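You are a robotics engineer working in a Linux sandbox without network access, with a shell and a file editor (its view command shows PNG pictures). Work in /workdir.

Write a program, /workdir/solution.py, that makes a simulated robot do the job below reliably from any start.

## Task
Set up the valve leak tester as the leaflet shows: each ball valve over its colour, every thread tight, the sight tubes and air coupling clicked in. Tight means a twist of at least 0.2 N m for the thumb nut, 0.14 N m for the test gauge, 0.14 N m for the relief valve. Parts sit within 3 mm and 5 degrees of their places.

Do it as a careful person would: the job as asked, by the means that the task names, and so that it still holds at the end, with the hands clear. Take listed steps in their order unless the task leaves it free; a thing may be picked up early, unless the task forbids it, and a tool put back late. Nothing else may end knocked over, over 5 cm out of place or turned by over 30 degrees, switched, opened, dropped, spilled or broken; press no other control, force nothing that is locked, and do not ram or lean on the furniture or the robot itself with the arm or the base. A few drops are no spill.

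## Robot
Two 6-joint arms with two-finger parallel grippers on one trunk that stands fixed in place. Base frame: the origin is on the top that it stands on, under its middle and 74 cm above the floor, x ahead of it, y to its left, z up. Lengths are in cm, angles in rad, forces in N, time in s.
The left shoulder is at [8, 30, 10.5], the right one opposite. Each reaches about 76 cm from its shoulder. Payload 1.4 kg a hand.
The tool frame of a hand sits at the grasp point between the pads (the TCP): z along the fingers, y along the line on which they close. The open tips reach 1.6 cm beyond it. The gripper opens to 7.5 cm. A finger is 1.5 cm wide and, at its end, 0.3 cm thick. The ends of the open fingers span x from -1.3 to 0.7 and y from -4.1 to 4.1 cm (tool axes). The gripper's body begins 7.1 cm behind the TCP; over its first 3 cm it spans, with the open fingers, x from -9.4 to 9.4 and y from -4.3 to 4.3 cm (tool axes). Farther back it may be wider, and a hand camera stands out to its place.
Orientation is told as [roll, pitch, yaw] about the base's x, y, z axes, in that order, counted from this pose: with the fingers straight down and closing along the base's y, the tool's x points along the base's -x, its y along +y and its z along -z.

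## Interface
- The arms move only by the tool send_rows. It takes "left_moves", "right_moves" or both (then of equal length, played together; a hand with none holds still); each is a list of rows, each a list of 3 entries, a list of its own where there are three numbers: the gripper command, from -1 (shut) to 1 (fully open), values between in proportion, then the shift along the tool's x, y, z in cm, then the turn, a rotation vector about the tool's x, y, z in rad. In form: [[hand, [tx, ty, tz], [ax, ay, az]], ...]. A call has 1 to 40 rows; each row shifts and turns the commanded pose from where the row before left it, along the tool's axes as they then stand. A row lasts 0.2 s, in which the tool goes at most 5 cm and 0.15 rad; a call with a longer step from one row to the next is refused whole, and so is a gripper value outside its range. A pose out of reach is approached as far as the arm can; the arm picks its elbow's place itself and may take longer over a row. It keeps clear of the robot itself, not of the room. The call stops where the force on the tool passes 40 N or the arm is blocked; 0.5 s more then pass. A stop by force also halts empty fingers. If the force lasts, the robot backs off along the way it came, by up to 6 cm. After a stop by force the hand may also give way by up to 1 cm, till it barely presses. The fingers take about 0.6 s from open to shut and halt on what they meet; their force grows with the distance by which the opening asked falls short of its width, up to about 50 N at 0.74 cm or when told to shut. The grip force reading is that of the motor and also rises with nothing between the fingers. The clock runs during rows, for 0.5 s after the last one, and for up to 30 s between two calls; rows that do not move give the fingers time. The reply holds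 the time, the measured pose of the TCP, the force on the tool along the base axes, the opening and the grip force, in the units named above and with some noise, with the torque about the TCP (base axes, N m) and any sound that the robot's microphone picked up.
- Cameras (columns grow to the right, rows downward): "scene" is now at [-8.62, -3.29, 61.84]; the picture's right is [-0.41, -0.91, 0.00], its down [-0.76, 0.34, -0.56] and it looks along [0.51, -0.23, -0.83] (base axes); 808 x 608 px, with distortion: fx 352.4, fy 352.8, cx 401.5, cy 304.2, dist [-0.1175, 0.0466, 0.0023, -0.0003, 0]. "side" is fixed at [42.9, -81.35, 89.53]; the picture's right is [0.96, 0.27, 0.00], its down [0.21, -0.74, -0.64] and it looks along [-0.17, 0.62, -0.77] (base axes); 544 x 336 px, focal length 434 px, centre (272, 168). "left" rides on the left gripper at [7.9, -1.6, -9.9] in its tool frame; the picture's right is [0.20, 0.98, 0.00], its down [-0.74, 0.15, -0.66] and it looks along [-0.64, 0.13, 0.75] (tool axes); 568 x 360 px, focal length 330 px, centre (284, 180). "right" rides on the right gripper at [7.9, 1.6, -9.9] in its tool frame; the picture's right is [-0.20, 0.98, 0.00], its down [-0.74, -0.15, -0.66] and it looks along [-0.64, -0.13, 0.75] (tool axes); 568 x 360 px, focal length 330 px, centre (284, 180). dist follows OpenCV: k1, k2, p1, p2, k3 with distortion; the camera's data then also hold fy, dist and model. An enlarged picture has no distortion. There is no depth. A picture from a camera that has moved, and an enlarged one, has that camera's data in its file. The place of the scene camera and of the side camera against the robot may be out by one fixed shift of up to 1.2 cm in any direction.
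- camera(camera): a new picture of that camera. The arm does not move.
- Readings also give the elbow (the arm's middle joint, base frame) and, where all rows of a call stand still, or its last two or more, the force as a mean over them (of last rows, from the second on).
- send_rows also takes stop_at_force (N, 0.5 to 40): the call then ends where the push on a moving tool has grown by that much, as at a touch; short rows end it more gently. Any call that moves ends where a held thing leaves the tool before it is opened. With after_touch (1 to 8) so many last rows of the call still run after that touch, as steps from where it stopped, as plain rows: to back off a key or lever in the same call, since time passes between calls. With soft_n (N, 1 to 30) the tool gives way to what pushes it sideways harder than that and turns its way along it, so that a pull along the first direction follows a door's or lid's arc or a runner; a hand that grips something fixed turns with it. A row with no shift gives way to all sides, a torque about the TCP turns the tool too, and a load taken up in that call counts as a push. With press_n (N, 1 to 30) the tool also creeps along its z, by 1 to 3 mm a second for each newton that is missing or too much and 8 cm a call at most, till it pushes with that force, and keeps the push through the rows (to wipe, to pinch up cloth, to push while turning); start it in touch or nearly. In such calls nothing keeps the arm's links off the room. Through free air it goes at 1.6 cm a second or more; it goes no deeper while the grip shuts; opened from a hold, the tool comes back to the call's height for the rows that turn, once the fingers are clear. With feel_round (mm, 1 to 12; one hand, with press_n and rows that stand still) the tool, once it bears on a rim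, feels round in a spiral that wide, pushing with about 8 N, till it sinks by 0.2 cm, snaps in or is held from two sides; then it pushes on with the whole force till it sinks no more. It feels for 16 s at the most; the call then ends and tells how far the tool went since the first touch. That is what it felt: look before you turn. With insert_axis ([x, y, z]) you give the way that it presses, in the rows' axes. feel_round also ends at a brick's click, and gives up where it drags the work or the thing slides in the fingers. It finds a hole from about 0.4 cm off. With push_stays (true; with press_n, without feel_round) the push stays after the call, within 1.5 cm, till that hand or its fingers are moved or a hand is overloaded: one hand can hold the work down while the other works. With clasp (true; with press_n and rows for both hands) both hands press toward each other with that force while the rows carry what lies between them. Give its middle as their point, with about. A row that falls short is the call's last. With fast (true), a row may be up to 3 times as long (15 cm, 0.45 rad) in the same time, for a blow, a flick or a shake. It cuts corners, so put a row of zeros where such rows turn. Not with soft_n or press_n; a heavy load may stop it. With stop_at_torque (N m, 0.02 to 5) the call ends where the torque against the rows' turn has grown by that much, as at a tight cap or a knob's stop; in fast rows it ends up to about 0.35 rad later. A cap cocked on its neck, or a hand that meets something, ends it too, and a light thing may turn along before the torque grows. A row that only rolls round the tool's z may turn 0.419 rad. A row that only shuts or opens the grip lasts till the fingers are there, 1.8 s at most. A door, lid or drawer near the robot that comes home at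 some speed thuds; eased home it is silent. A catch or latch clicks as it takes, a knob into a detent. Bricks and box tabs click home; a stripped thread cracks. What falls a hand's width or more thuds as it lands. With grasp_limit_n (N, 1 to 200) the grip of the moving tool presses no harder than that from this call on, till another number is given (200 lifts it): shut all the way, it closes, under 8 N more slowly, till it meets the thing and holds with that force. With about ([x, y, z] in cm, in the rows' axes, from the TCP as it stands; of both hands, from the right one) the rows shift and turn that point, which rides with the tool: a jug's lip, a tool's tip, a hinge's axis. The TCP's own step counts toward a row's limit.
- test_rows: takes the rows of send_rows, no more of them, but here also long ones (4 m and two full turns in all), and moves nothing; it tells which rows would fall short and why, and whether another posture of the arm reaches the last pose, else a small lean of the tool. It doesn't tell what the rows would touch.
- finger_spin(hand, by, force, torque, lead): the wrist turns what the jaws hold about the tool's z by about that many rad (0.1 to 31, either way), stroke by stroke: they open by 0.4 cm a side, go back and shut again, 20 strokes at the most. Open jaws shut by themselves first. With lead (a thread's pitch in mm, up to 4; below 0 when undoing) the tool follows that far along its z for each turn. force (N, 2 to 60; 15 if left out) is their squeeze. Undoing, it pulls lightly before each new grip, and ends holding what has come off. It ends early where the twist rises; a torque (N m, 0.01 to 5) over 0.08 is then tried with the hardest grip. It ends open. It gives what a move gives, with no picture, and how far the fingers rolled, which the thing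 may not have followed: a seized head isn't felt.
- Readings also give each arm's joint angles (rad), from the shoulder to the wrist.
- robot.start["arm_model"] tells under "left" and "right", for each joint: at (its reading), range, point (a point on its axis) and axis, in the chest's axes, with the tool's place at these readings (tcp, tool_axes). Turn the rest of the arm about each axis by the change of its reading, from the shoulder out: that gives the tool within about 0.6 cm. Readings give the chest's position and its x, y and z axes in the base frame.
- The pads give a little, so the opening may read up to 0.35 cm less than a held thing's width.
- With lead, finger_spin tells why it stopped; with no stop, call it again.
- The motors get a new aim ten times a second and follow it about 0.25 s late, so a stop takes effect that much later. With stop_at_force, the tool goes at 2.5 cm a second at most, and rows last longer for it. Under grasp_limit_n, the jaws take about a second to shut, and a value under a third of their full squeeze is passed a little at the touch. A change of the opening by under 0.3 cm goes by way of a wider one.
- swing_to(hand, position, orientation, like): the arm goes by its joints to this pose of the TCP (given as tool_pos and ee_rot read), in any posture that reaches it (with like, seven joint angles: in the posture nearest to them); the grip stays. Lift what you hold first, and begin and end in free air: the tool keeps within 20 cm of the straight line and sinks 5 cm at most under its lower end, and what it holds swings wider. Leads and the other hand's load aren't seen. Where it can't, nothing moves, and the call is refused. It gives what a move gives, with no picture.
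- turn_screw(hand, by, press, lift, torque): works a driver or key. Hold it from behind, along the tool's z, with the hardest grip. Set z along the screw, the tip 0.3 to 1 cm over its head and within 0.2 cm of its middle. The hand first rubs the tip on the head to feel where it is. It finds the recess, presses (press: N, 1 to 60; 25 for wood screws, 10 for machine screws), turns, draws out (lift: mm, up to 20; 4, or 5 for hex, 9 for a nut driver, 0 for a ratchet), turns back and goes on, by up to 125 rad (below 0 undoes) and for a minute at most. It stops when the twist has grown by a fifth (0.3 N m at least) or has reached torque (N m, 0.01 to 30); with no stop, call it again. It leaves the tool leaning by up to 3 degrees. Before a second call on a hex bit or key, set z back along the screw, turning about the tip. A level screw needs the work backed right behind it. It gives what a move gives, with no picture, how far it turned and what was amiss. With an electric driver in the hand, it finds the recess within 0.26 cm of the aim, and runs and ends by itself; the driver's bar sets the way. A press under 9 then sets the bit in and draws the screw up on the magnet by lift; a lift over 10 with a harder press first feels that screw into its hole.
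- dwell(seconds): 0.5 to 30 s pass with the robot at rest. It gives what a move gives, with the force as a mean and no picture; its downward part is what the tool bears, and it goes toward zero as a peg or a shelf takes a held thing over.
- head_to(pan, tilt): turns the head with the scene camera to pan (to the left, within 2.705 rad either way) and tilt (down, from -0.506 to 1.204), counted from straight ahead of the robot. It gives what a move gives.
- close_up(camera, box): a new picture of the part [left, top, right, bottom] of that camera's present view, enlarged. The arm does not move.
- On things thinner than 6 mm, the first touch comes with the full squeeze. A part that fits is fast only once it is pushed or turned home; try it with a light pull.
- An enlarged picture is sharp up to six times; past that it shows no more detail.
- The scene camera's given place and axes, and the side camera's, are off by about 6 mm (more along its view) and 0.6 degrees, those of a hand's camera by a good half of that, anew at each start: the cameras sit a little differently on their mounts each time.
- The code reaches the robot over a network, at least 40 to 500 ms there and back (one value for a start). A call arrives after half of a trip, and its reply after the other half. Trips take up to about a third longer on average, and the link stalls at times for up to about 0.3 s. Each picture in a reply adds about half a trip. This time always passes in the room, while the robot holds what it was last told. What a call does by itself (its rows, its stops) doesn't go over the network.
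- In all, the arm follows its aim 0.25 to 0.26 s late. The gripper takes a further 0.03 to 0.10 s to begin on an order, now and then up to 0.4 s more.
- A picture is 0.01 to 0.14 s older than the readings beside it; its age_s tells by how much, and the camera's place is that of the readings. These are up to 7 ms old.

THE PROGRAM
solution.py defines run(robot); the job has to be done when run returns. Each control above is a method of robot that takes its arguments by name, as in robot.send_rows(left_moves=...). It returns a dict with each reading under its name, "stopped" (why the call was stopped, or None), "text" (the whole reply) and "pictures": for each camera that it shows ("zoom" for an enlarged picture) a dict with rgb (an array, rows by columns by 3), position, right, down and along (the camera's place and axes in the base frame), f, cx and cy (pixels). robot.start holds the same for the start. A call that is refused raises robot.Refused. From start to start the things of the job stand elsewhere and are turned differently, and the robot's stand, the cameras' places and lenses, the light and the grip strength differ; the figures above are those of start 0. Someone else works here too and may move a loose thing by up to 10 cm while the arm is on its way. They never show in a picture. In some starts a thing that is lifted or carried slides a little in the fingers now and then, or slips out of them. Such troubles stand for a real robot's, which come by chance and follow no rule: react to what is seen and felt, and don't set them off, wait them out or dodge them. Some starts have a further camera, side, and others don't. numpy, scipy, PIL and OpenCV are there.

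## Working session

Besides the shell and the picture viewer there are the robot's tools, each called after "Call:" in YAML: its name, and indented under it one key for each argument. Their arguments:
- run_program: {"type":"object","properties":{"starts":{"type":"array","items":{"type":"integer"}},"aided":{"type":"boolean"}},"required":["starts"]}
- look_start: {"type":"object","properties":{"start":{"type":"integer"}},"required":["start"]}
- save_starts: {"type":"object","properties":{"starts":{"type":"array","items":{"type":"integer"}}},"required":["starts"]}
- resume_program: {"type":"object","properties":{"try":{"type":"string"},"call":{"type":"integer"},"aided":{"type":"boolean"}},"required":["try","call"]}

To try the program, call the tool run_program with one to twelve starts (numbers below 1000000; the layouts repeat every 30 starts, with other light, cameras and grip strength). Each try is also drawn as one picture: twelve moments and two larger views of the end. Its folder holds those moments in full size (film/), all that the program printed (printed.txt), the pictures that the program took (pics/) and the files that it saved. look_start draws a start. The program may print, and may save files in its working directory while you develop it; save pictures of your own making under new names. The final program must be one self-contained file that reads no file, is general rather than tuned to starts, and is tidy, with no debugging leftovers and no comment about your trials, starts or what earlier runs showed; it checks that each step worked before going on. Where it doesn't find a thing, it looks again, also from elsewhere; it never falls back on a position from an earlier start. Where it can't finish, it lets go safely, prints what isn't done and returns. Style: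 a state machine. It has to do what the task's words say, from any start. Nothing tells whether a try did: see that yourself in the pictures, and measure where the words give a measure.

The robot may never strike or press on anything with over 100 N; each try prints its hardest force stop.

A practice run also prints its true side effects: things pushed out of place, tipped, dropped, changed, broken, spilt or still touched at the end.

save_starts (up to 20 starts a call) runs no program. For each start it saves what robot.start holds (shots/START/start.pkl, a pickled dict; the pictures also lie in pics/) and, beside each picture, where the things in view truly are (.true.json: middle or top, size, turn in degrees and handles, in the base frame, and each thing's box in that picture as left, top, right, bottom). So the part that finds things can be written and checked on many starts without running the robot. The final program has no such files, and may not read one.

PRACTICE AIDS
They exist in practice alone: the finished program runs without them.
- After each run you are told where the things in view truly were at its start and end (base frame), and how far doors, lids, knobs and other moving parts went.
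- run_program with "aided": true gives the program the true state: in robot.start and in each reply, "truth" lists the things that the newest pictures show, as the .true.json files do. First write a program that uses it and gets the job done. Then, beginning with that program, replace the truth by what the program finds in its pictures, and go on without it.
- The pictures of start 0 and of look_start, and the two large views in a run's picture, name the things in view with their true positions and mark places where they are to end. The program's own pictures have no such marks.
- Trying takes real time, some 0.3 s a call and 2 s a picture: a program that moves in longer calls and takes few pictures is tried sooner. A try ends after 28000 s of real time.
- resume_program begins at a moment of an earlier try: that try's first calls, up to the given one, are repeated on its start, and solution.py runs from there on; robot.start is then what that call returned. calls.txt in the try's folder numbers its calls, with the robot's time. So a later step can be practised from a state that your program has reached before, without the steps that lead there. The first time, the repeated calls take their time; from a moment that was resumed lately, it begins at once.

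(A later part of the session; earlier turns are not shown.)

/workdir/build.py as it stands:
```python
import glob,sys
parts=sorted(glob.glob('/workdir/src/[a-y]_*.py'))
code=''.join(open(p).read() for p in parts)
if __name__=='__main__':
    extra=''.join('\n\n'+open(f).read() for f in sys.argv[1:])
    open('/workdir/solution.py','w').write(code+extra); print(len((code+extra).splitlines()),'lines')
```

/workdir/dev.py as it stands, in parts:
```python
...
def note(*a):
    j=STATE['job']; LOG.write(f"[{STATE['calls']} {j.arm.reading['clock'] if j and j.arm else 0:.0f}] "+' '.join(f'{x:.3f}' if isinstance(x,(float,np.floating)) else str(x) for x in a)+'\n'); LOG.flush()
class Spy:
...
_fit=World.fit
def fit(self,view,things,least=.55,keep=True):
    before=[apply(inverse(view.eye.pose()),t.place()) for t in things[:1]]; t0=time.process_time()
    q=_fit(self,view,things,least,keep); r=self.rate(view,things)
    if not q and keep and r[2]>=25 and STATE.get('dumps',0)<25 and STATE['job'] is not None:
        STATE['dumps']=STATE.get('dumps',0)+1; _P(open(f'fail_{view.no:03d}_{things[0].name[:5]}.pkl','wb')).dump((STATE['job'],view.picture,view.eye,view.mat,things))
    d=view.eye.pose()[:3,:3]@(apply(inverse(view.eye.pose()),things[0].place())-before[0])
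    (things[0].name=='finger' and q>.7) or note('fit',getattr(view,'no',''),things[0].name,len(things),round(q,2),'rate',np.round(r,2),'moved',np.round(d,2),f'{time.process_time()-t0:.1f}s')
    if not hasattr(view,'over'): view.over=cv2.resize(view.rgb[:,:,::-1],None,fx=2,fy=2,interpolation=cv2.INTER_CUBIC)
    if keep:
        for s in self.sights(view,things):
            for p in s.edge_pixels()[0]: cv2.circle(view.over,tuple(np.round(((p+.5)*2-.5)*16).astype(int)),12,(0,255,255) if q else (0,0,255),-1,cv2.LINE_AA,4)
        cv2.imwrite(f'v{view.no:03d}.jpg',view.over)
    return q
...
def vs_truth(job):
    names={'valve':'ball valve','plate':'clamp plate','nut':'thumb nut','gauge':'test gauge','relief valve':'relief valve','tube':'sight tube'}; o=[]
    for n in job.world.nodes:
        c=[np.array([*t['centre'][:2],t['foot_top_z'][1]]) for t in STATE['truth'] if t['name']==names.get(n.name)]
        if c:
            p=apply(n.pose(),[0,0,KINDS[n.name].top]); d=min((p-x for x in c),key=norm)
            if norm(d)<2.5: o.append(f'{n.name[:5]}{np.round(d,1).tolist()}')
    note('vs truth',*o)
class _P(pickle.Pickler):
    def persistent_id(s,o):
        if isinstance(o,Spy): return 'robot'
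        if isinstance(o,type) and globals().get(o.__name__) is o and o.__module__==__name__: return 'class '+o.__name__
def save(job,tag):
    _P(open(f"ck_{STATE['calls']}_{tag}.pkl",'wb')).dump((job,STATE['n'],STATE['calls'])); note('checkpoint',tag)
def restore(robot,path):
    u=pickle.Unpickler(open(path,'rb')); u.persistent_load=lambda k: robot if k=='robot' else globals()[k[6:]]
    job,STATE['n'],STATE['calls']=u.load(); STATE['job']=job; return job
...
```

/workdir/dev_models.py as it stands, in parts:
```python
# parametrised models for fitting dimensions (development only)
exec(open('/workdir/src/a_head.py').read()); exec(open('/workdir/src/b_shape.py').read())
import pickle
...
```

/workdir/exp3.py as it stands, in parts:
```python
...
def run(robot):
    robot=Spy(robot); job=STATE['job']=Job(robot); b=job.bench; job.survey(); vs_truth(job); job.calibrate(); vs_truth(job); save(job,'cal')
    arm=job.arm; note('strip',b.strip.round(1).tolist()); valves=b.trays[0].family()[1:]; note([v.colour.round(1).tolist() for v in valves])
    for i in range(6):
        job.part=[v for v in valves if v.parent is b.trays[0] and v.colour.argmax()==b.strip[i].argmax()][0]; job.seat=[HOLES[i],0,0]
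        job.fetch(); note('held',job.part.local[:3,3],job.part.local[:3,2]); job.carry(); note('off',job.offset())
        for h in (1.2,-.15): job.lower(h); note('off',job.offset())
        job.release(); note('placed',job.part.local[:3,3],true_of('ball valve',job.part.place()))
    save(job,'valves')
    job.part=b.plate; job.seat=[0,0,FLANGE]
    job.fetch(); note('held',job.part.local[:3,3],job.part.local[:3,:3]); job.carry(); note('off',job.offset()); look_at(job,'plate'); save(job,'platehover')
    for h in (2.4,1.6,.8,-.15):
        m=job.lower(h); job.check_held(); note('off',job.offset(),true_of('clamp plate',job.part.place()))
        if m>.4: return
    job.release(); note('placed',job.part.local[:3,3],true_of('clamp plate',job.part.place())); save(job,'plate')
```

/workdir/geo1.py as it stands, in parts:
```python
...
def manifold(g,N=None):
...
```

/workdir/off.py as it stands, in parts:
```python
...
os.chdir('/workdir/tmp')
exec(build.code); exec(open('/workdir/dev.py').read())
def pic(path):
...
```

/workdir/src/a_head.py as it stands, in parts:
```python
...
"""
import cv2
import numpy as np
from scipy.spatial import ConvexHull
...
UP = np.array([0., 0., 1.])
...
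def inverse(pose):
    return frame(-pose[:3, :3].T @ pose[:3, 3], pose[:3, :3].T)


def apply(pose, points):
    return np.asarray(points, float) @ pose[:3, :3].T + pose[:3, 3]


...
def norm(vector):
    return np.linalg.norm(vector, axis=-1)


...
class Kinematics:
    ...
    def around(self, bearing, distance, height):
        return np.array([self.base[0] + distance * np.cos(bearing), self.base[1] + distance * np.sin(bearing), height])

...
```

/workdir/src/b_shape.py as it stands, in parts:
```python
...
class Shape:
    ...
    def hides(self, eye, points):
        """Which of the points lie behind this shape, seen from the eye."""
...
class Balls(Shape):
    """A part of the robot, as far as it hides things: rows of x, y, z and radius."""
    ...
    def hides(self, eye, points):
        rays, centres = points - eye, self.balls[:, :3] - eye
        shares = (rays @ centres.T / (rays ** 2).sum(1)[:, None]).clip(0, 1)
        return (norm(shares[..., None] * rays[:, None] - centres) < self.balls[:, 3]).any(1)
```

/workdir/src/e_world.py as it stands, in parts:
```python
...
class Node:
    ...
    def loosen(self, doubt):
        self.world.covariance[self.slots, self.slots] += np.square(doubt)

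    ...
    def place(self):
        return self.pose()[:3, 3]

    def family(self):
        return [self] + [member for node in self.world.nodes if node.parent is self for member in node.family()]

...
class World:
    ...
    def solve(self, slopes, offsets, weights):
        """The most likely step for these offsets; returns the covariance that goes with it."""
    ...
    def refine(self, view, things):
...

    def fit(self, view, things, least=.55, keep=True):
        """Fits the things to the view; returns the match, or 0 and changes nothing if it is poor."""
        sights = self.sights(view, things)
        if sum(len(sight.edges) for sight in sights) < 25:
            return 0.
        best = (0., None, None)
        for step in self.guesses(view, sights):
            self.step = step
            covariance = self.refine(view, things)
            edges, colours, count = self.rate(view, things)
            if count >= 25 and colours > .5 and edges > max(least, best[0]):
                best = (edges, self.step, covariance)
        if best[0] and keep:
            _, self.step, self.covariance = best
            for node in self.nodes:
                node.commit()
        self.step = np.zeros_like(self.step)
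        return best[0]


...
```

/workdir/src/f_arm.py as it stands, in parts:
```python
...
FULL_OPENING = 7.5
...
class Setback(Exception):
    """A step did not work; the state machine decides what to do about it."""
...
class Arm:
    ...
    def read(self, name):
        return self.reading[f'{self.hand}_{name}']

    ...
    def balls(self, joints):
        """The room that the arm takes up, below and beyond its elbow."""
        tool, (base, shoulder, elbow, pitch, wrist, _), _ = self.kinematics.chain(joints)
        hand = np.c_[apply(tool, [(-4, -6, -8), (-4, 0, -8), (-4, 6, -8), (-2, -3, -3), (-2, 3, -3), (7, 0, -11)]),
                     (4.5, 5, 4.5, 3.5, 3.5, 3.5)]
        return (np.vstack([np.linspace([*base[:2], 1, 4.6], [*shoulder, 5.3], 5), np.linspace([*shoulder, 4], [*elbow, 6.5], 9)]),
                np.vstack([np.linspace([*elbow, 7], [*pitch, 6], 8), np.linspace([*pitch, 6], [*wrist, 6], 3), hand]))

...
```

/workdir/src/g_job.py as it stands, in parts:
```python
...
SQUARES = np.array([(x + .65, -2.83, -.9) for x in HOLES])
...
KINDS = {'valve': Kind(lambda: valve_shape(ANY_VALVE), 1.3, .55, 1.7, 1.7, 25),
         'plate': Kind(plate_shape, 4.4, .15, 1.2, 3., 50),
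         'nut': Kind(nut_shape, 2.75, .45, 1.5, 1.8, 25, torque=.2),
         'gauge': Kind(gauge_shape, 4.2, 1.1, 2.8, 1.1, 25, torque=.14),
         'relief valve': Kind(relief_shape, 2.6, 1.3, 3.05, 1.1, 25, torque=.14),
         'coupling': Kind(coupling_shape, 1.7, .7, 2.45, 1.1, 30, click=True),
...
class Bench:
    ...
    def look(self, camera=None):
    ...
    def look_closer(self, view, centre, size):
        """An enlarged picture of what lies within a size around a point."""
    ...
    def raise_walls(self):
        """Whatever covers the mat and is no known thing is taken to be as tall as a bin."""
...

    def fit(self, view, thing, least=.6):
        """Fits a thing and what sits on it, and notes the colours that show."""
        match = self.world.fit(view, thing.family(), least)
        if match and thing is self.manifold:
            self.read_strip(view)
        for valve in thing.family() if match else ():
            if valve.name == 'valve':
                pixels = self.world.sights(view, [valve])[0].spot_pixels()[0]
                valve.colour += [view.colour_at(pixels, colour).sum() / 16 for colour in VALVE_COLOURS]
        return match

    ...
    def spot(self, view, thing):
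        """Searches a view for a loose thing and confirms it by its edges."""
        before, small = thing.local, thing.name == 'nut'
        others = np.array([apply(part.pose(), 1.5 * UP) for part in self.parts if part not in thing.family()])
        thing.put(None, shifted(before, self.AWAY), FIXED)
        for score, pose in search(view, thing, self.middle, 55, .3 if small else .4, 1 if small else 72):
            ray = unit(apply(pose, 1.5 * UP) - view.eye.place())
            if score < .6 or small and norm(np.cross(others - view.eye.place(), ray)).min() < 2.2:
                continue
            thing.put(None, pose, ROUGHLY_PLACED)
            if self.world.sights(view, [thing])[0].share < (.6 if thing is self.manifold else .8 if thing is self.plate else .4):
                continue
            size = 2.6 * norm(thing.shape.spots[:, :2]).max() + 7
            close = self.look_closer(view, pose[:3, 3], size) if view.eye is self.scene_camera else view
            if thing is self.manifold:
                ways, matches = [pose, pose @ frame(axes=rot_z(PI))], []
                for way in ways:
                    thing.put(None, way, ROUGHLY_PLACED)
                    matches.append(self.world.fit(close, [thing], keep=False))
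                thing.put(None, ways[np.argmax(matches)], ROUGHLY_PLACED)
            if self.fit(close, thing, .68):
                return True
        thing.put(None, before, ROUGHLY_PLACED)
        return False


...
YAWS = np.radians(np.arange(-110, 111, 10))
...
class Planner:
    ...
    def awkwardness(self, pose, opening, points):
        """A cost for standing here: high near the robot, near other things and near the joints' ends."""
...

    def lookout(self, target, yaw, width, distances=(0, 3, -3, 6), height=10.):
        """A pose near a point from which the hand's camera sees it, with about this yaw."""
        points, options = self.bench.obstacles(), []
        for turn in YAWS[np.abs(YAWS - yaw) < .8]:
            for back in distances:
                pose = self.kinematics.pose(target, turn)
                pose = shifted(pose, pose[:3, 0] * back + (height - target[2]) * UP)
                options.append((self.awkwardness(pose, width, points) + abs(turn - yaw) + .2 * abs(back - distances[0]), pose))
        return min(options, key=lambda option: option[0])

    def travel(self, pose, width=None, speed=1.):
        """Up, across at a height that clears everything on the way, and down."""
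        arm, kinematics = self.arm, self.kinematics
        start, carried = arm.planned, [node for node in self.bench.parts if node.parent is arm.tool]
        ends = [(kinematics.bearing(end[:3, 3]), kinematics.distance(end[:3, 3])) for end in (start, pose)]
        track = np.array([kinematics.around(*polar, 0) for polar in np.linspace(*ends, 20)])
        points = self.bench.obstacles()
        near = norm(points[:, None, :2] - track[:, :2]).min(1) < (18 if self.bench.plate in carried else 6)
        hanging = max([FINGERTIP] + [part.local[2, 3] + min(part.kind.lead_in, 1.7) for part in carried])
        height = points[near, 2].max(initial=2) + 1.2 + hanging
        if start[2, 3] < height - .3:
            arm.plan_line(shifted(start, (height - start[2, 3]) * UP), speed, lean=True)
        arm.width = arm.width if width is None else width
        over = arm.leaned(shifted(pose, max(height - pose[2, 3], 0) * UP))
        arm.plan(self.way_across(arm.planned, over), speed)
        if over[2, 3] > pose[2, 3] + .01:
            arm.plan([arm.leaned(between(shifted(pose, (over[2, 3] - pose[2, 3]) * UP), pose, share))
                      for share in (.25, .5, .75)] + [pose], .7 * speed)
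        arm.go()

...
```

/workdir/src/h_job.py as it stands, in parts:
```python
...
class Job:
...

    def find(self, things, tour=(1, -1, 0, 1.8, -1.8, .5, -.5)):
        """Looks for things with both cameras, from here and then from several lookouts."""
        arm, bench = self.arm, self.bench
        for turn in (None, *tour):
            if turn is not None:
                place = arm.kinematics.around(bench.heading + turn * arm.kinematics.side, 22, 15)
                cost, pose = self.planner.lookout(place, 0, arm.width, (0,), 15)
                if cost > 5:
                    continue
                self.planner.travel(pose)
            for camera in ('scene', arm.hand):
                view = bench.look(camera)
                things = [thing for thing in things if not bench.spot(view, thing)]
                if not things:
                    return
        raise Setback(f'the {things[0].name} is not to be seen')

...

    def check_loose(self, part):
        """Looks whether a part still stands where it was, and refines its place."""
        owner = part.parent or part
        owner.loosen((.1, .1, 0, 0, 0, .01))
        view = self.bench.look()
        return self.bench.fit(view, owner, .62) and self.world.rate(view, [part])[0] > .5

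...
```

```bash
cd /workdir; python3 - <<'E'
s=open('/workdir/dev.py').read()
s=s.replace("        if isinstance(o,Spy): return 'robot'\n","        if isinstance(o,Spy): return 'robot'\n        if isinstance(o,Kind): return 'kind  '+[k for k,v in KINDS.items() if v is o][0]\n")
s=s.replace("robot if k=='robot' else globals()[k[6:]]","robot if k=='robot' else KINDS[k[6:]] if k[:4]=='kind' else globals()[k[6:]]")
s+='''def guarded(f):
    def run(robot):
        import traceback
        try: f(Spy(robot))
        except Exception as e: note(traceback.format_exc()); print('ERR',repr(e))
    return run
def look_at(job,tag,size=10):
    v=job.bench.look(); z=job.bench.look_closer(v,job.part.place(),size); cv2.imwrite(f'z_{tag}.png',z.rgb[:,:,::-1])
'''
open('/workdir/dev.py','w').write(s)
s=open('/workdir/exp3.py').read()
s='@guarded\n'+s[s.index('def run'):].replace('robot=Spy(robot); ','')
open('/workdir/exp3.py','w').write(s)
E
python3 build.py dev.py exp3.py; cut -c1-200 runs/011_start3/log.txt
```

```text
1522 lines
[0 0] search 0 manifold [(0.85, [15.6, 34.2]), (0.82, [21.6, 34.2]), (0.77, [15.6, 30.0]), (0.75, [21.6, 30.0])] 0.1s
[1 0] search 1 manifold [(0.85, [15.7, 34.0]), (0.83, [22.1, 34.4]), (0.76, [15.7, 30.4]), (0.75, [21.7, 30.4])] 0.2s
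[1 0] search 1 plate [(0.73, [32.5, 30.4]), (0.72, [31.7, 27.2]), (0.72, [30.5, 23.6]), (0.67, [30.9, 21.2])] 0.1s
[2 0] fit 2 plate 1 0.870 rate [  0.87   1.   239.  ] moved [ 1.18  3.91 -0.51] 0.5s
[2 0] search 1 valve tray [(0.82, [10.1, 56.8]), (0.54, [-2.3, -3.2]), (0.47, [7.7, 30.8]), (0.46, [6.1, 28.4])] 0.5s
[3 0] fit 3 valve tray 7 0.900 rate [  0.9   1.  444. ] moved [0.05 0.07 0.19] 0.9s
[3 0] search 1 tube tray [(0.69, [12.5, 1.2]), (0.43, [10.1, 1.6])] 0.7s
[4 0] fit 4 tube tray 7 0.890 rate [  0.89   0.93 638.  ] moved [ 0.13 -0.1   0.24] 1.2s
[4 0] search 1 fitting tray [(0.85, [31.7, 5.2])] 0.2s
[5 0] fit 5 fitting tray 4 0.840 rate [  0.84   0.93 281.  ] moved [ 0.22 -0.15 -0.05] 0.8s
[5 0] search 1 nut [(1.0, [31.4, 62.7]), (0.8, [33.5, 10.5]), (0.48, [30.2, 60.6]), (0.47, [31.4, 9.3])] 0.0s
[6 0] fit 6 nut 1 0.890 rate [ 0.89  1.   58.  ] moved [ 0.18  0.16 -0.01] 0.1s
[6 0] search 1 nut [(1.0, [31.4, 62.7]), (0.79, [33.5, 10.5]), (0.49, [30.2, 60.6]), (0.48, [31.4, 9.3])] 0.0s
[7 0] search 7 manifold [(0.64, [56.1, 27.6]), (0.64, [56.5, 34.0]), (0.6, [53.7, 28.0]), (0.6, [53.3, 34.4])] 0.2s
[7 0] fit 7 manifold 1 0.000 rate [  0.2    0.97 376.  ] moved [0. 0. 0.] 0.5s
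[7 0] fit 7 manifold 1 0.000 rate [  0.15   0.75 294.  ] moved [0. 0. 0.] 0.5s
```

Call:
run_program:
  starts: [1,6]
  aided: true

```text
start 1: the program ran to its end; ended at 44 s after 25 calls; force stops 0; side effects: none; picture: runs/012_start1/film.png
truly, at the start (base frame, cm): ball valve middle [17.1, 58.0, 2.3], turned -166.0 degrees; ball valve middle [20.4, 63.5, 2.3], turned -166.0 degrees; ball valve middle [22.7, 54.6, 2.3], turned -166.0 degrees; ball valve middle [16.0, 62.4, 2.3], turned -166.0 degrees; ball valve middle [21.5, 59.1, 2.3], turned -166.0 degrees; ball valve middle [18.2, 53.5, 2.3], turned -166.0 degrees; clamp plate middle [41.5, 36.0, 1.8], turned -83.0 degrees; thumb nut middle [29.1, 58.5, 0.8], turned 159.0 degrees; sight tube middle [20.9, 10.2, 3.8], turned -154.0 degrees; sight tube middle [23.0, 6.0, 3.8], turned -154.0 degrees; sight tube middle [25.0, 1.9, 3.8], turned -154.0 degrees; sight tube middle [25.1, 12.2, 3.8], turned -154.0 degrees; sight tube middle [27.1, 8.0, 3.8], turned -154.0 degrees; sight tube middle [29.1, 3.9, 3.8], turned -154.0 degrees; test gauge middle [40.7, 3.8, 2.6], turned -61.0 degrees; relief valve middle [38.2, 8.2, 2.7], turned -61.0 degrees
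truly, at the end (base frame, cm): ball valve middle [17.1, 58.0, 2.3], turned -166.0 degrees; ball valve middle [20.4, 63.5, 2.3], turned -166.0 degrees; ball valve middle [22.7, 54.6, 2.3], turned -166.0 degrees; ball valve middle [16.0, 62.4, 2.3], turned -166.0 degrees; ball valve middle [21.5, 59.1, 2.3], turned -166.0 degrees; ball valve middle [18.2, 53.5, 2.3], turned -166.0 degrees; clamp plate middle [41.5, 36.0, 1.8], turned -83.0 degrees; thumb nut middle [29.1, 58.5, 0.8], turned 159.0 degrees; thumb nut middle [41.0, 55.9, 0.8], turned 152.0 degrees; sight tube middle [20.9, 10.2, 3.8], turned -154.0 degrees; sight tube middle [23.0, 6.0, 3.8], turned -154.0 degrees; sight tube middle [25.0, 1.9, 3.8], turned -154.0 degrees; sight tube middle [25.1, 12.2, 3.8], turned -154.0 degrees; sight tube middle [27.1, 8.0, 3.8], turned -154.0 degrees; sight tube middle [29.1, 3.9, 3.8], turned -154.0 degrees; test gauge middle [40.7, 3.8, 2.6], turned -61.0 degrees
ERR Setback('the valve has moved')

start 6: the program ran to its end; ended at 164 s after 113 calls; force stops 0; side effects: none; picture: runs/012_start6/film.png
truly, at the start (base frame, cm): ball valve middle [10.1, -15.5, 2.3], turned -106.0 degrees; ball valve middle [7.0, -9.7, 2.3], turned -106.0 degrees; ball valve middle [15.9, -12.4, 2.3], turned -106.0 degrees; ball valve middle [5.7, -14.2, 2.3], turned -106.0 degrees; ball valve middle [11.5, -11.1, 2.3], turned -106.0 degrees; ball valve middle [14.6, -16.8, 2.3], turned -106.0 degrees; clamp plate middle [42.5, -3.4, 1.8], turned -31.0 degrees; thumb nut middle [17.6, 13.9, 0.8], turned -141.0 degrees; thumb nut middle [15.2, 4.9, 0.8], turned -156.0 degrees; sight tube middle [39.6, -31.0, 3.8], turned -169.0 degrees; sight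 tube middle [40.5, -35.5, 3.8], turned -169.0 degrees; sight tube middle [41.3, -40.0, 3.8], turned -169.0 degrees; sight tube middle [44.1, -30.1, 3.8], turned -169.0 degrees; sight tube middle [45.0, -34.6, 3.8], turned -169.0 degrees; sight tube middle [45.8, -39.1, 3.8], turned -169.0 degrees; test gauge middle [61.4, -24.3, 2.6], turned -39.0 degrees
truly, at the end (base frame, cm): ball valve middle [10.1, -15.5, 2.3], turned -106.0 degrees; ball valve middle [25.6, -10.5, 2.8], turned -59.0 degrees; ball valve middle [28.2, -13.1, 2.8], turned -131.0 degrees; ball valve middle [30.7, -15.6, 2.8], turned 121.0 degrees; ball valve middle [33.3, -18.2, 2.8], turned -148.0 degrees; ball valve middle [23.1, -8.0, 2.8], turned -91.0 degrees; clamp plate middle [42.5, -3.4, 1.8], turned -31.0 degrees; thumb nut middle [17.6, 13.9, 0.8], turned -141.0 degrees; thumb nut middle [15.2, 4.9, 0.8], turned -156.0 degrees; sight tube middle [39.6, -31.0, 3.8], turned -169.0 degrees; sight tube middle [40.5, -35.5, 3.8], turned -169.0 degrees; sight tube middle [41.3, -40.0, 3.8], turned -169.0 degrees; sight tube middle [44.1, -30.1, 3.8], turned -169.0 degrees; sight tube middle [45.0, -34.6, 3.8], turned -169.0 degrees; sight tube middle [45.8, -39.1, 3.8], turned -169.0 degrees; test gauge middle [61.4, -24.3, 2.6], turned -39.0 degrees
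ERR IndexError('list index out of range')
```

```bash
cd /workdir/runs; grep -v "miss\|send_rows" 012_start1/log.txt | cut -c1-230 | head -50; grep -A1 "strip" 012_start6/log.txt; grep "held\|off\|placed" 012_start6/log.txt | cut -c1-120; ls 012_start1 | tr '\n' ' '
```

```text
[0 0] search 0 manifold [(0.82, [25.8, 33.6]), (0.81, [31.8, 33.6]), (0.77, [23.4, 14.4]), (0.77, [25.8, 30.0])] 0.1s
[1 0] search 1 manifold [(0.82, [26.0, 33.5]), (0.8, [32.0, 33.9]), (0.78, [24.4, 18.3]), (0.78, [25.6, 31.1])] 0.2s
[2 0] fit 2 manifold 1 0.000 rate [  0.18   0.75 434.  ] moved [0. 0. 0.] 0.7s
[2 0] fit 2 manifold 1 0.000 rate [  0.09   0.51 445.  ] moved [0. 0. 0.] 0.6s
[2 0] fit 2 manifold 1 0.000 rate [  0.18   0.75 434.  ] moved [0. 0. 0.] 0.6s
[2 0] search 1 plate [(0.67, [42.4, 27.9]), (0.67, [62.4, 5.9]), (0.65, [42.0, 31.1]), (0.64, [42.8, 24.7])] 0.1s
[3 0] fit 3 plate 1 0.000 rate [  0.22   0.75 260.  ] moved [0. 0. 0.] 0.5s
[4 0] fit 4 plate 1 0.000 rate [  0.07   0.83 292.  ] moved [0. 0. 0.] 0.5s
[5 0] fit 5 plate 1 0.850 rate [  0.85   1.   223.  ] moved [-0.58  4.08  0.03] 0.5s
[5 0] search 1 valve tray [(0.77, [19.6, 55.5]), (0.51, [6.8, 27.5]), (0.49, [8.0, 29.9]), (0.41, [57.6, 65.9])] 0.8s
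[6 0] fit 6 valve tray 7 0.880 rate [  0.88   1.   380.  ] moved [ 0.27  0.39 -0.12] 1.1s
[6 0] search 1 tube tray [(0.74, [24.8, 4.3]), (0.49, [21.2, 3.5]), (0.46, [22.4, 6.3]), (0.46, [24.0, 1.9])] 0.8s
[7 0] fit 7 tube tray 7 0.900 rate [  0.9    0.96 638.  ] moved [-0.07  0.    0.17] 1.3s
[7 0] search 1 fitting tray [(0.87, [40.0, 0.7]), (0.5, [34.0, 5.1]), (0.47, [34.4, 2.7]), (0.46, [31.2, 2.3])] 0.2s
[8 0] fit 8 fitting tray 4 0.830 rate [  0.83   0.96 279.  ] moved [ 0.3   0.2  -0.03] 0.8s
[8 0] search 1 nut [(0.98, [29.2, 55.2]), (0.74, [39.1, 5.4]), (0.48, [41.5, 6.0])] 0.0s
[8 0] search 1 nut [(0.98, [29.2, 55.2]), (0.74, [39.1, 5.4]), (0.48, [41.5, 6.0])] 0.0s
[9 0] search 9 manifold [(0.54, [56.8, 27.9]), (0.53, [50.0, 37.9]), (0.52, [50.8, 27.9]), (0.51, [57.2, 39.1])] 0.1s
[9 0] search 9 nut [] 0.0s
[9 0] search 9 nut [] 0.0s
[10 0]   swing_to   t 13.200 F [-0.1, 0.2, -0.7] M [0.0, -0.01, 0.02] o 7.500 0.000
[12 17] search 10 manifold [(0.95, [26.0, 31.5]), (0.89, [32.4, 31.9]), (0.85, [26.0, 28.3]), (0.82, [32.4, 28.3])] 0.2s
[13 17] fit 11 manifold 1 0.810 rate [  0.24   1.   418.  ] moved [0. 0. 0.] 0.6s
[13 17] fit 11 manifold 1 0.000 rate [  0.15   0.56 386.  ] moved [0. 0. 0.] 0.6s
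[13 17] fit 11 manifold 1 0.810 rate [  0.81   1.   421.  ] moved [-0.23 -0.25 -0.06] 0.5s
[13 17] search 10 nut [(0.93, [41.2, 52.8]), (0.75, [39.1, 5.4]), (0.48, [41.5, 6.0])] 0.0s
[14 17] fit 12 nut 1 0.910 rate [ 0.91  1.   58.  ] moved [ 0.23  0.12 -0.01] 0.1s
[14 17] search 10 nut [(0.93, [41.2, 52.8]), (0.75, [39.1, 5.4]), (0.48, [41.5, 6.0])] 0.0s
[15 17] search 13 nut [(0.86, [38.8, 55.5]), (0.53, [28.0, 58.2]), (0.44, [40.9, 56.7])] 0.0s
[15 17] fit 13 nut 1 0.920 rate [ 0.92  1.   49.  ] moved [ 1.56  0.74 -0.65] 0.0s
[15 17] vs truth nut[-1.2, -0.1, -0.0] valve[-0.6, 1.9, 0.0] valve[-0.6, 1.9, 0.0] valve[-0.7, 1.9, 0.0] valve[-0.7, 1.9, 0.0]
[17 24] fit 14 manifold 1 0.000 rate [  0.1    0.88 386.  ] moved [0. 0. 0.] 0.4s
[17 24] fit 14 plate 1 0.910 rate [  0.91   0.91 180.  ] moved [-0.16 -0.26  0.35] 0.1s
[19 29] fit 15 manifold 1 0.000 rate [  0.13   1.   182.  ] moved [0. 0. 0.] 0.1s
[19 29] fit 15 plate 1 0.740 rate [  0.74   1.   113.  ] moved [-0.36  0.17 -0.07] 0.0s
[21 36] fit 16 manifold 1 0.000 rate [  0.33   0.87 177.  ] moved [0. 0. 0.] 0.1s
[21 36] fit 16 plate 1 0.000 rate [  0.11   0.71 119.  ] moved [0. 0. 0.] 0.0s
[23 40] fit 17 manifold 1 0.000 rate [  0.12   0.9  355.  ] moved [0. 0. 0.] 0.1s
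[23 40] fit 17 plate 1 0.000 rate [  0.47   0.76 166.  ] moved [0. 0. 0.] 0.0s
[23 40] vs truth nut[-0.9, -0.1, -0.0] valve[-0.9, 1.5, 0.0] valve[-0.8, 1.5, 0.0] valve[-0.9, 1.5, 0.0] valve[-1.0, 1.5, 0.0]
[23 40] checkpoint cal
[23 40] strip [[0.0, 1.0, 0.0], [1.0, 0.0, 0.0], [0.0, 0.0, 1.0], [0.0, 0.0, 1.0], [0.0, 1.0, 0.0], [1.0, 0.0, 0.0]]
[23 40] [[0.0, 0.0, 1.1], [1.1, 0.0, 0.0], [0.0, 1.1, 0.0], [0.0, 1.1, 0.0], [1.1, 0.0, 0.0], [0.0, 0.0, 0.3]]
[25 44] fit 18 valve tray 7 0.000 rate [  0.19   0.41 373.  ] moved [0. 0. 0.] 0.2s
[25 44] Traceback (most recent call last):
  File "solution.py", line 1500, in run
    try: f(Spy(robot))
         ~^^^^^^^^^^^^
  File "solution.py", line 1513, in run
    job.fetch(); note('held',job.part.local[:3,3],job.part.local[:3,2]); job.carry(); note('off',job.offset())
[29 46] strip [[0.0, 0.0, 0.0], [0.0, 0.0, 0.0], [0.0, 0.0, 0.0], [0.0, 0.0, 0.0], [0.0, 0.0, 0.0], [0.0, 0.0, 0.0]]
[29 46] [[0.0, 0.0, 1.1], [1.0, 0.0, 0.0], [0.0, 1.1, 0.0], [0.0, 1.2, 0.0], [1.0, 0.0, 0.0], [0.0, 0.0, 1.2]]
--
    job.part=[v for v in valves if v.parent is b.trays[0] and v.colour.argmax()==b.strip[i].argmax()][0]; job.seat=[HOLES[i],0,0]
             ~~~~~~~~~~~~~~~~~~~~~~~~~~~~~~~~~~~~~~~~~~~~~~~~~~~~~~~~~~~~~~~~~~~~~~~~~~~~~~~~~~~~~~~~^^^
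[36 55] held [-0.083 -0.01   2.279] [ 0.015 -0.004 -1.   ]
[40 60] off [-0.023 -0.077  1.819]
[41 62] off [0.097 0.054 1.301]
[42 63] off [-0.045  0.161 -0.037]
[45 66] placed [-9.01   0.016 -0.009] {'name': 'ball valve', 'centre': [23.1, -8.0, 2.8], 'size': [2.7, 2.7, 3.4], 'yaw'
[52 76] held [-0.011 -0.011  2.255] [ 0.006 -0.01  -1.   ]
[57 85] off [-0.031 -0.08   1.865]
[58 86] off [0.011 0.12  1.31 ]
[59 88] off [ 0.168 -0.03  -0.068]
[62 91] placed [-5.414  0.013 -0.007] {'name': 'ball valve', 'centre': [25.6, -10.5, 2.8], 'size': [2.7, 2.7, 3.4], 'yaw
[69 99] held [-0.074 -0.001  2.301] [ 0.009  0.003 -1.   ]
[73 105] off [ 0.008 -0.096  1.826]
[74 107] off [0.01  0.097 1.421]
[75 108] off [ 0.116 -0.111 -0.053]
[78 111] placed [-1.78  -0.005  0.004] {'name': 'ball valve', 'centre': [28.2, -13.1, 2.8], 'size': [2.7, 2.7, 3.4], 'ya
[86 124] held [-0.165  0.007  2.402] [ 0.002 -0.007 -1.   ]
[91 135] off [-0.042 -0.041  1.95 ]
[92 136] off [0.015 0.085 1.251]
[93 138] off [ 0.114 -0.012 -0.144]
[96 141] placed [ 1.831 -0.011 -0.006] {'name': 'ball valve', 'centre': [30.7, -15.6, 2.8], 'size': [2.7, 2.7, 3.4], 'ya
[104 151] held [-0.14   0.001  2.412] [ 0.012 -0.002 -1.   ]
[108 158] off [-0.085 -0.02   2.091]
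[109 160] off [ 0.029 -0.032  1.329]
[110 161] off [ 0.087  0.027 -0.09 ]
[113 164] placed [ 5.413  0.018 -0.004] {'name': 'ball valve', 'centre': [33.3, -18.2, 2.8], 'size': [2.7, 2.7, 3.4], 'y
calls.txt ck_23_cal.pkl fail_002_manif.pkl fail_003_plate.pkl fail_004_plate.pkl fail_014_manif.pkl fail_015_manif.pkl fail_016_manif.pkl fail_016_plate.pkl fail_017_manif.pkl fail_017_plate.pkl fail_018_valve.pkl film film.png lag.txt log.txt pics printed.txt solution.py v002.jpg v003.jpg v004.jpg v005.jpg v006.jpg v007.jpg v008.jpg v009.jpg v011.jpg v012.jpg v013.jpg v014.jpg v015.jpg v016.jpg v017.jpg v018.jpg 
```

```bash
cd /workdir; python3 - <<'E'
p='src/e_world.py'; s=open(p).read()
s=s.replace('''    def fit(self, view, things, least=.55, keep=True):
        """Fits the things to the view; returns the match, or 0 and changes nothing if it is poor."""''','''    def fit(self, view, things, least=.55, keep=True, anew=False):
        """Fits the things to the view; returns the match, or 0 and changes nothing if it is poor.

        With anew, the first thing's former place was only a guess from this view, and counts for nothing.
        """''').replace('''            _, self.step, self.covariance = best
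            for node''','''            _, self.step, covariance = best
            if anew:
                things[0].loosen((20, 20, 0, 0, 0, 0))
                covariance = self.refine(view, things)
            self.covariance = covariance
            for node''')
open(p,'w').write(s)
p='dev.py'; s=open(p).read()
s=s.replace("def fit(self,view,things,least=.55,keep=True):","def fit(self,view,things,least=.55,keep=True,anew=False):").replace("q=_fit(self,view,things,least,keep);","q=_fit(self,view,things,least,keep,anew);")
open(p,'w').write(s)
p='src/g_job.py'; s=open(p).read()
s=s.replace("def fit(self, view, thing, least=.6):","def fit(self, view, thing, least=.6, anew=False):").replace("match = self.world.fit(view, thing.family(), least)","match = self.world.fit(view, thing.family(), least, anew=anew)").replace("if self.fit(close, thing, .68):","if self.fit(close, thing, .68, anew=True):")
i=s.index("    def lookout("); j=s.index("    def travel(")
s=s[:i]+'''    def vantage(self, points, facing=UP, yaw=0., width=FULL_OPENING):
        """A pose, with about this yaw, from which the hand's camera sees most of these points well."""
        arm, kinematics, options = self.arm, self.kinematics, []
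        bearings = kinematics.bearing(points.mean(0)) + np.linspace(-1.4, 1.4, 15)
        for bearing, distance, height, turn in product(bearings, range(12, 43, 5), (10.5, 14.5), YAWS[1::2]):
            pose = kinematics.pose(kinematics.around(bearing, distance, height), turn)
            camera = pose @ arm.camera.local
            seen, rays = apply(inverse(camera), points), camera[:3, 3] - points
            inside = (np.abs(seen[:, 0]) < .78 * seen[:, 2]) & (np.abs(seen[:, 1] + .08 * seen[:, 2]) < .4 * seen[:, 2])
            worth = inside * np.sqrt((16 * rays @ facing / norm(rays) ** 2).clip(0, 1))
            options.append((20 * (1 - worth.mean()) + 2 * abs(turn - yaw), pose, worth))
        obstacles, best = self.bench.obstacles(), (np.inf, None)
        for cost, pose, worth in sorted(options, key=lambda option: option[0]):
            if cost < best[0]:
                base = Balls(arm.balls(kinematics.solve(pose))[0])
                cost += 20 * (worth * base.hides(apply(pose, arm.camera.local[:3, 3]), points)).mean()
                best = min(best, (cost + 3 * self.awkwardness(pose, width, obstacles), pose), key=lambda option: option[0])
        return best[1]

'''+s[j:]
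open(p,'w').write(s)
p='src/a_head.py'; s=open(p).read()
s=s.replace("import cv2\n","from itertools import product\n\nimport cv2\n")
open(p,'w').write(s)
p='src/h_job.py'; s=open(p).read()
i=s.index("    def find("); j=s.index("    def check_loose(")
s=s[:i]+'''    def lookouts(self):
        """Pauses where the arm stands, and then at one place after the other round its base."""
        arm, kinematics = self.arm, self.arm.kinematics
        yield
        for turn in (1, -1, 0, 1.6, -1.6, .5, -.5):
            pose = kinematics.pose(kinematics.around(self.bench.heading + turn * kinematics.side, 22, 15))
            if self.planner.awkwardness(pose, arm.width, self.bench.obstacles()) < 4:
                self.planner.travel(pose)
                yield

    def find(self, things):
        for _ in self.lookouts():
            for camera in (self.arm.hand, 'scene'):
                view = self.bench.look(camera)
                things = [thing for thing in things if not self.bench.spot(view, thing)]
                if not things:
                    return
        raise Setback(f'the {things[0].name} is not to be seen')

    def survey(self):
        bench = self.bench
        missing = [bench.manifold, bench.plate, *bench.trays, *bench.nuts]
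        for _ in self.lookouts():
            view = bench.look('scene')
            missing = [thing for thing in missing if not bench.spot(view, thing)]
            if bench.manifold not in missing:
                break
        else:
            raise Setback('the manifold is not to be seen')
        bench.raise_walls()
        self.calibrate()
        if missing:
            self.find(missing)
            bench.raise_walls()
        self.read_colours()

    def see_manifold(self, points, facing=UP, yaw=0., width=FULL_OPENING):
        bench, pose = self.bench, self.bench.manifold.pose()
        self.planner.travel(self.planner.vantage(apply(pose, points), pose[:3, :3] @ facing, yaw, width), width)
        view = bench.look()
        return bench.fit(view, bench.manifold, .65) or bench.spot(view, bench.manifold)

    def calibrate(self):
        points = self.bench.manifold.shape.spots[:, :3]
        views = ((points, 0, 7.5), (points[points[:, 0] < 3], 1.4, 4.5), (points[points[:, 0] > -3], -1.4, 2.))
        if sum(bool(self.see_manifold(some, UP, yaw, width)) for some, yaw, width in views) < 2:
            raise Setback('the hand camera does not see the manifold')

    def read_colours(self):
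        for yaw in (0, 1.5, -1.5, .7, -.7):
            unread = self.bench.strip.max(1) < .7
            if not unread.any():
                break
            self.see_manifold(SQUARES[unread], np.array([0, -1., 0]), yaw)

'''+s[j:]
open(p,'w').write(s)
s=open('exp3.py').read().replace("job.survey(); vs_truth(job); job.calibrate(); ","job.survey(); "); open('exp3.py','w').write(s)
E
python3 build.py dev.py exp3.py; cat > lag1.py <<'E'
import json,glob,sys,numpy as np
np.set_printoptions(suppress=True,linewidth=220,precision=1)
D=np.array([json.loads(l) for f in sys.argv[1:] for l in open(f)])*1000
q0,want,got,l0,l1,l2=D.transpose(1,0,2)
for j in range(6):
    print('joint',j+1)
    ch=want[:,j]-q0[:,j]; sg=np.sign(ch)
    for lo,hi in ((0,1),(1,3),(3,8),(8,30),(30,150),(150,9000)):
        m=(abs(ch)>=lo)&(abs(ch)<hi)
        if m.sum(): print(f'  {lo}-{hi} n={m.sum()} over={np.mean(((got-want)[:,j]*sg)[m]):.1f}±{np.std(((got-want)[:,j]*sg)[m]):.1f} lead={np.mean((l1[:,j]*sg)[m]):.1f} finallag={np.mean((l2[:,j]*sg)[m]):.1f}±{np.std((l2[:,j]*sg)[m]):.1f}')
E
python3 lag1.py runs/012_start6/lag.txt
```

```text
1564 lines
joint 1
  0-1 n=18 over=0.5±1.8 lead=1.4 finallag=0.9±4.1
  1-3 n=9 over=2.1±2.8 lead=5.2 finallag=3.1±2.8
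  3-8 n=4 over=1.4±0.3 lead=7.9 finallag=6.5±0.4
  8-30 n=4 over=2.0±1.0 lead=5.7 finallag=3.7±1.9
  150-9000 n=16 over=0.3±4.3 lead=6.4 finallag=6.1±3.9
joint 2
  1-3 n=7 over=4.5±8.3 lead=6.9 finallag=2.4±9.3
  3-8 n=9 over=0.1±4.2 lead=9.8 finallag=9.7±5.1
  8-30 n=21 over=-0.3±4.5 lead=9.2 finallag=9.5±5.0
  30-150 n=2 over=4.5±3.9 lead=11.4 finallag=6.9±2.7
  150-9000 n=12 over=0.5±5.5 lead=3.2 finallag=2.7±6.1
joint 3
  0-1 n=1 over=-1.0±0.0 lead=8.2 finallag=9.2±0.0
  1-3 n=3 over=9.8±11.3 lead=6.6 finallag=-3.2±6.9
  3-8 n=2 over=0.3±0.5 lead=9.7 finallag=9.4±2.6
  8-30 n=8 over=-2.1±2.7 lead=7.1 finallag=9.2±3.5
  30-150 n=24 over=-0.2±3.4 lead=8.5 finallag=8.7±3.6
  150-9000 n=13 over=2.6±5.9 lead=3.2 finallag=0.6±5.8
joint 4
  1-3 n=1 over=7.6±0.0 lead=9.0 finallag=1.4±0.0
  3-8 n=5 over=4.0±3.0 lead=7.9 finallag=4.0±2.4
  8-30 n=11 over=0.5±4.4 lead=1.8 finallag=1.3±4.1
  30-150 n=33 over=-0.1±3.5 lead=5.5 finallag=5.6±4.7
  150-9000 n=1 over=2.5±0.0 lead=9.0 finallag=6.5±0.0
joint 5
  0-1 n=16 over=0.6±2.5 lead=2.4 finallag=1.8±3.8
  1-3 n=7 over=0.4±3.0 lead=5.7 finallag=5.3±3.5
  3-8 n=23 over=2.5±3.0 lead=5.9 finallag=3.4±3.2
  8-30 n=5 over=1.6±2.2 lead=6.3 finallag=4.6±2.1
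joint 6
  0-1 n=16 over=0.3±1.3 lead=1.0 finallag=0.7±3.4
  1-3 n=6 over=4.5±5.9 lead=6.3 finallag=1.8±4.9
  3-8 n=12 over=1.4±3.1 lead=6.3 finallag=4.9±2.1
  8-30 n=6 over=2.6±2.7 lead=7.4 finallag=4.8±3.0
  30-150 n=1 over=0.0±0.0 lead=4.2 finallag=4.2±0.0
  150-9000 n=10 over=3.7±4.2 lead=7.8 finallag=4.0±4.7
```

Call:
run_program:
  starts: [1,3]
  aided: true

```text
start 1: the program ran to its end; ended at 88 s after 54 calls; force stops 1, the hardest at 40 N; side effects: none; picture: runs/013_start1/film.png
truly, at the start (base frame, cm): ball valve middle [17.1, 58.0, 2.3], turned -166.0 degrees; ball valve middle [20.4, 63.5, 2.3], turned -166.0 degrees; ball valve middle [22.7, 54.6, 2.3], turned -166.0 degrees; ball valve middle [16.0, 62.4, 2.3], turned -166.0 degrees; ball valve middle [21.5, 59.1, 2.3], turned -166.0 degrees; ball valve middle [18.2, 53.5, 2.3], turned -166.0 degrees; clamp plate middle [41.5, 36.0, 1.8], turned -83.0 degrees; thumb nut middle [29.1, 58.5, 0.8], turned 159.0 degrees; sight tube middle [20.9, 10.2, 3.8], turned -154.0 degrees; sight tube middle [23.0, 6.0, 3.8], turned -154.0 degrees; sight tube middle [25.0, 1.9, 3.8], turned -154.0 degrees; sight tube middle [25.1, 12.2, 3.8], turned -154.0 degrees; sight tube middle [27.1, 8.0, 3.8], turned -154.0 degrees; sight tube middle [29.1, 3.9, 3.8], turned -154.0 degrees; test gauge middle [40.7, 3.8, 2.6], turned -61.0 degrees; relief valve middle [38.2, 8.2, 2.7], turned -61.0 degrees
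truly, at the end (base frame, cm): ball valve middle [25.7, 43.0, 2.8], turned 179.0 degrees; ball valve middle [25.7, 39.4, 2.8], turned 152.0 degrees; ball valve middle [22.6, 54.6, 2.3], turned -166.0 degrees; ball valve middle [16.0, 62.4, 2.3], turned -166.0 degrees; ball valve middle [21.5, 59.1, 2.3], turned -166.0 degrees; ball valve middle [18.2, 53.5, 2.3], turned -166.0 degrees; clamp plate middle [41.5, 36.0, 1.8], turned -83.0 degrees; thumb nut middle [29.1, 58.5, 0.8], turned 159.0 degrees; thumb nut middle [41.0, 55.9, 0.8], turned 152.0 degrees; sight tube middle [20.9, 10.2, 3.8], turned -154.0 degrees; sight tube middle [23.0, 6.0, 3.8], turned -154.0 degrees; sight tube middle [25.0, 1.9, 3.8], turned -154.0 degrees; sight tube middle [25.1, 12.2, 3.8], turned -154.0 degrees; sight tube middle [27.1, 8.0, 3.8], turned -154.0 degrees; sight tube middle [29.1, 3.9, 3.8], turned -154.0 degrees; test gauge middle [40.7, 3.8, 2.6], turned -61.0 degrees
ERR Setback('the arm was stopped on its way')

start 3: the program ran to its end; ended at 277 s after 134 calls; force stops 0; side effects: none; picture: runs/013_start3/film.png
truly, at the start (base frame, cm): ball valve middle [7.8, 58.0, 2.3], turned -164.0 degrees; ball valve middle [10.9, 63.7, 2.3], turned -164.0 degrees; ball valve middle [13.5, 54.8, 2.3], turned -164.0 degrees; ball valve middle [6.5, 62.4, 2.3], turned -164.0 degrees; ball valve middle [12.2, 59.3, 2.3], turned -164.0 degrees; ball valve middle [9.1, 53.5, 2.3], turned -164.0 degrees; clamp plate middle [32.8, 31.4, 1.8], turned -101.0 degrees; thumb nut middle [31.3, 64.9, 0.8], turned 141.0 degrees; thumb nut middle [34.1, 53.0, 0.8], turned -171.0 degrees; sight tube middle [13.0, 8.1, 3.8], turned 156.0 degrees; sight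 tube middle [11.1, 3.9, 3.8], turned 156.0 degrees; sight tube middle [9.3, -0.3, 3.8], turned 156.0 degrees; sight tube middle [17.2, 6.2, 3.8], turned 156.0 degrees; sight tube middle [15.4, 2.0, 3.8], turned 156.0 degrees; sight tube middle [13.5, -2.2, 3.8], turned 156.0 degrees; test gauge middle [32.5, 7.1, 2.6], turned -83.0 degrees
truly, at the end (base frame, cm): ball valve middle [15.7, 43.0, 2.8], turned -156.0 degrees; ball valve middle [15.7, 39.4, 2.8], turned -172.0 degrees; ball valve middle [15.7, 32.2, 2.8], turned -134.0 degrees; ball valve middle [15.7, 35.8, 2.8], turned 138.0 degrees; ball valve middle [15.7, 28.6, 2.8], turned 152.0 degrees; ball valve middle [15.7, 25.0, 2.8], turned 141.0 degrees; clamp plate middle [12.5, 51.5, 3.2], turned 23.0 degrees; thumb nut middle [31.3, 64.9, 0.8], turned 141.0 degrees; thumb nut middle [34.1, 53.0, 0.8], turned -171.0 degrees; sight tube middle [13.0, 8.1, 3.8], turned 156.0 degrees; sight tube middle [11.1, 3.9, 3.8], turned 156.0 degrees; sight tube middle [9.3, -0.3, 3.8], turned 156.0 degrees; sight tube middle [17.2, 6.2, 3.8], turned 156.0 degrees; sight tube middle [15.4, 2.0, 3.8], turned 156.0 degrees; sight tube middle [13.5, -2.2, 3.8], turned 156.0 degrees; test gauge middle [32.5, 7.1, 2.6], turned -83.0 degrees
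ERR Setback('the arm was stopped on its way')
```

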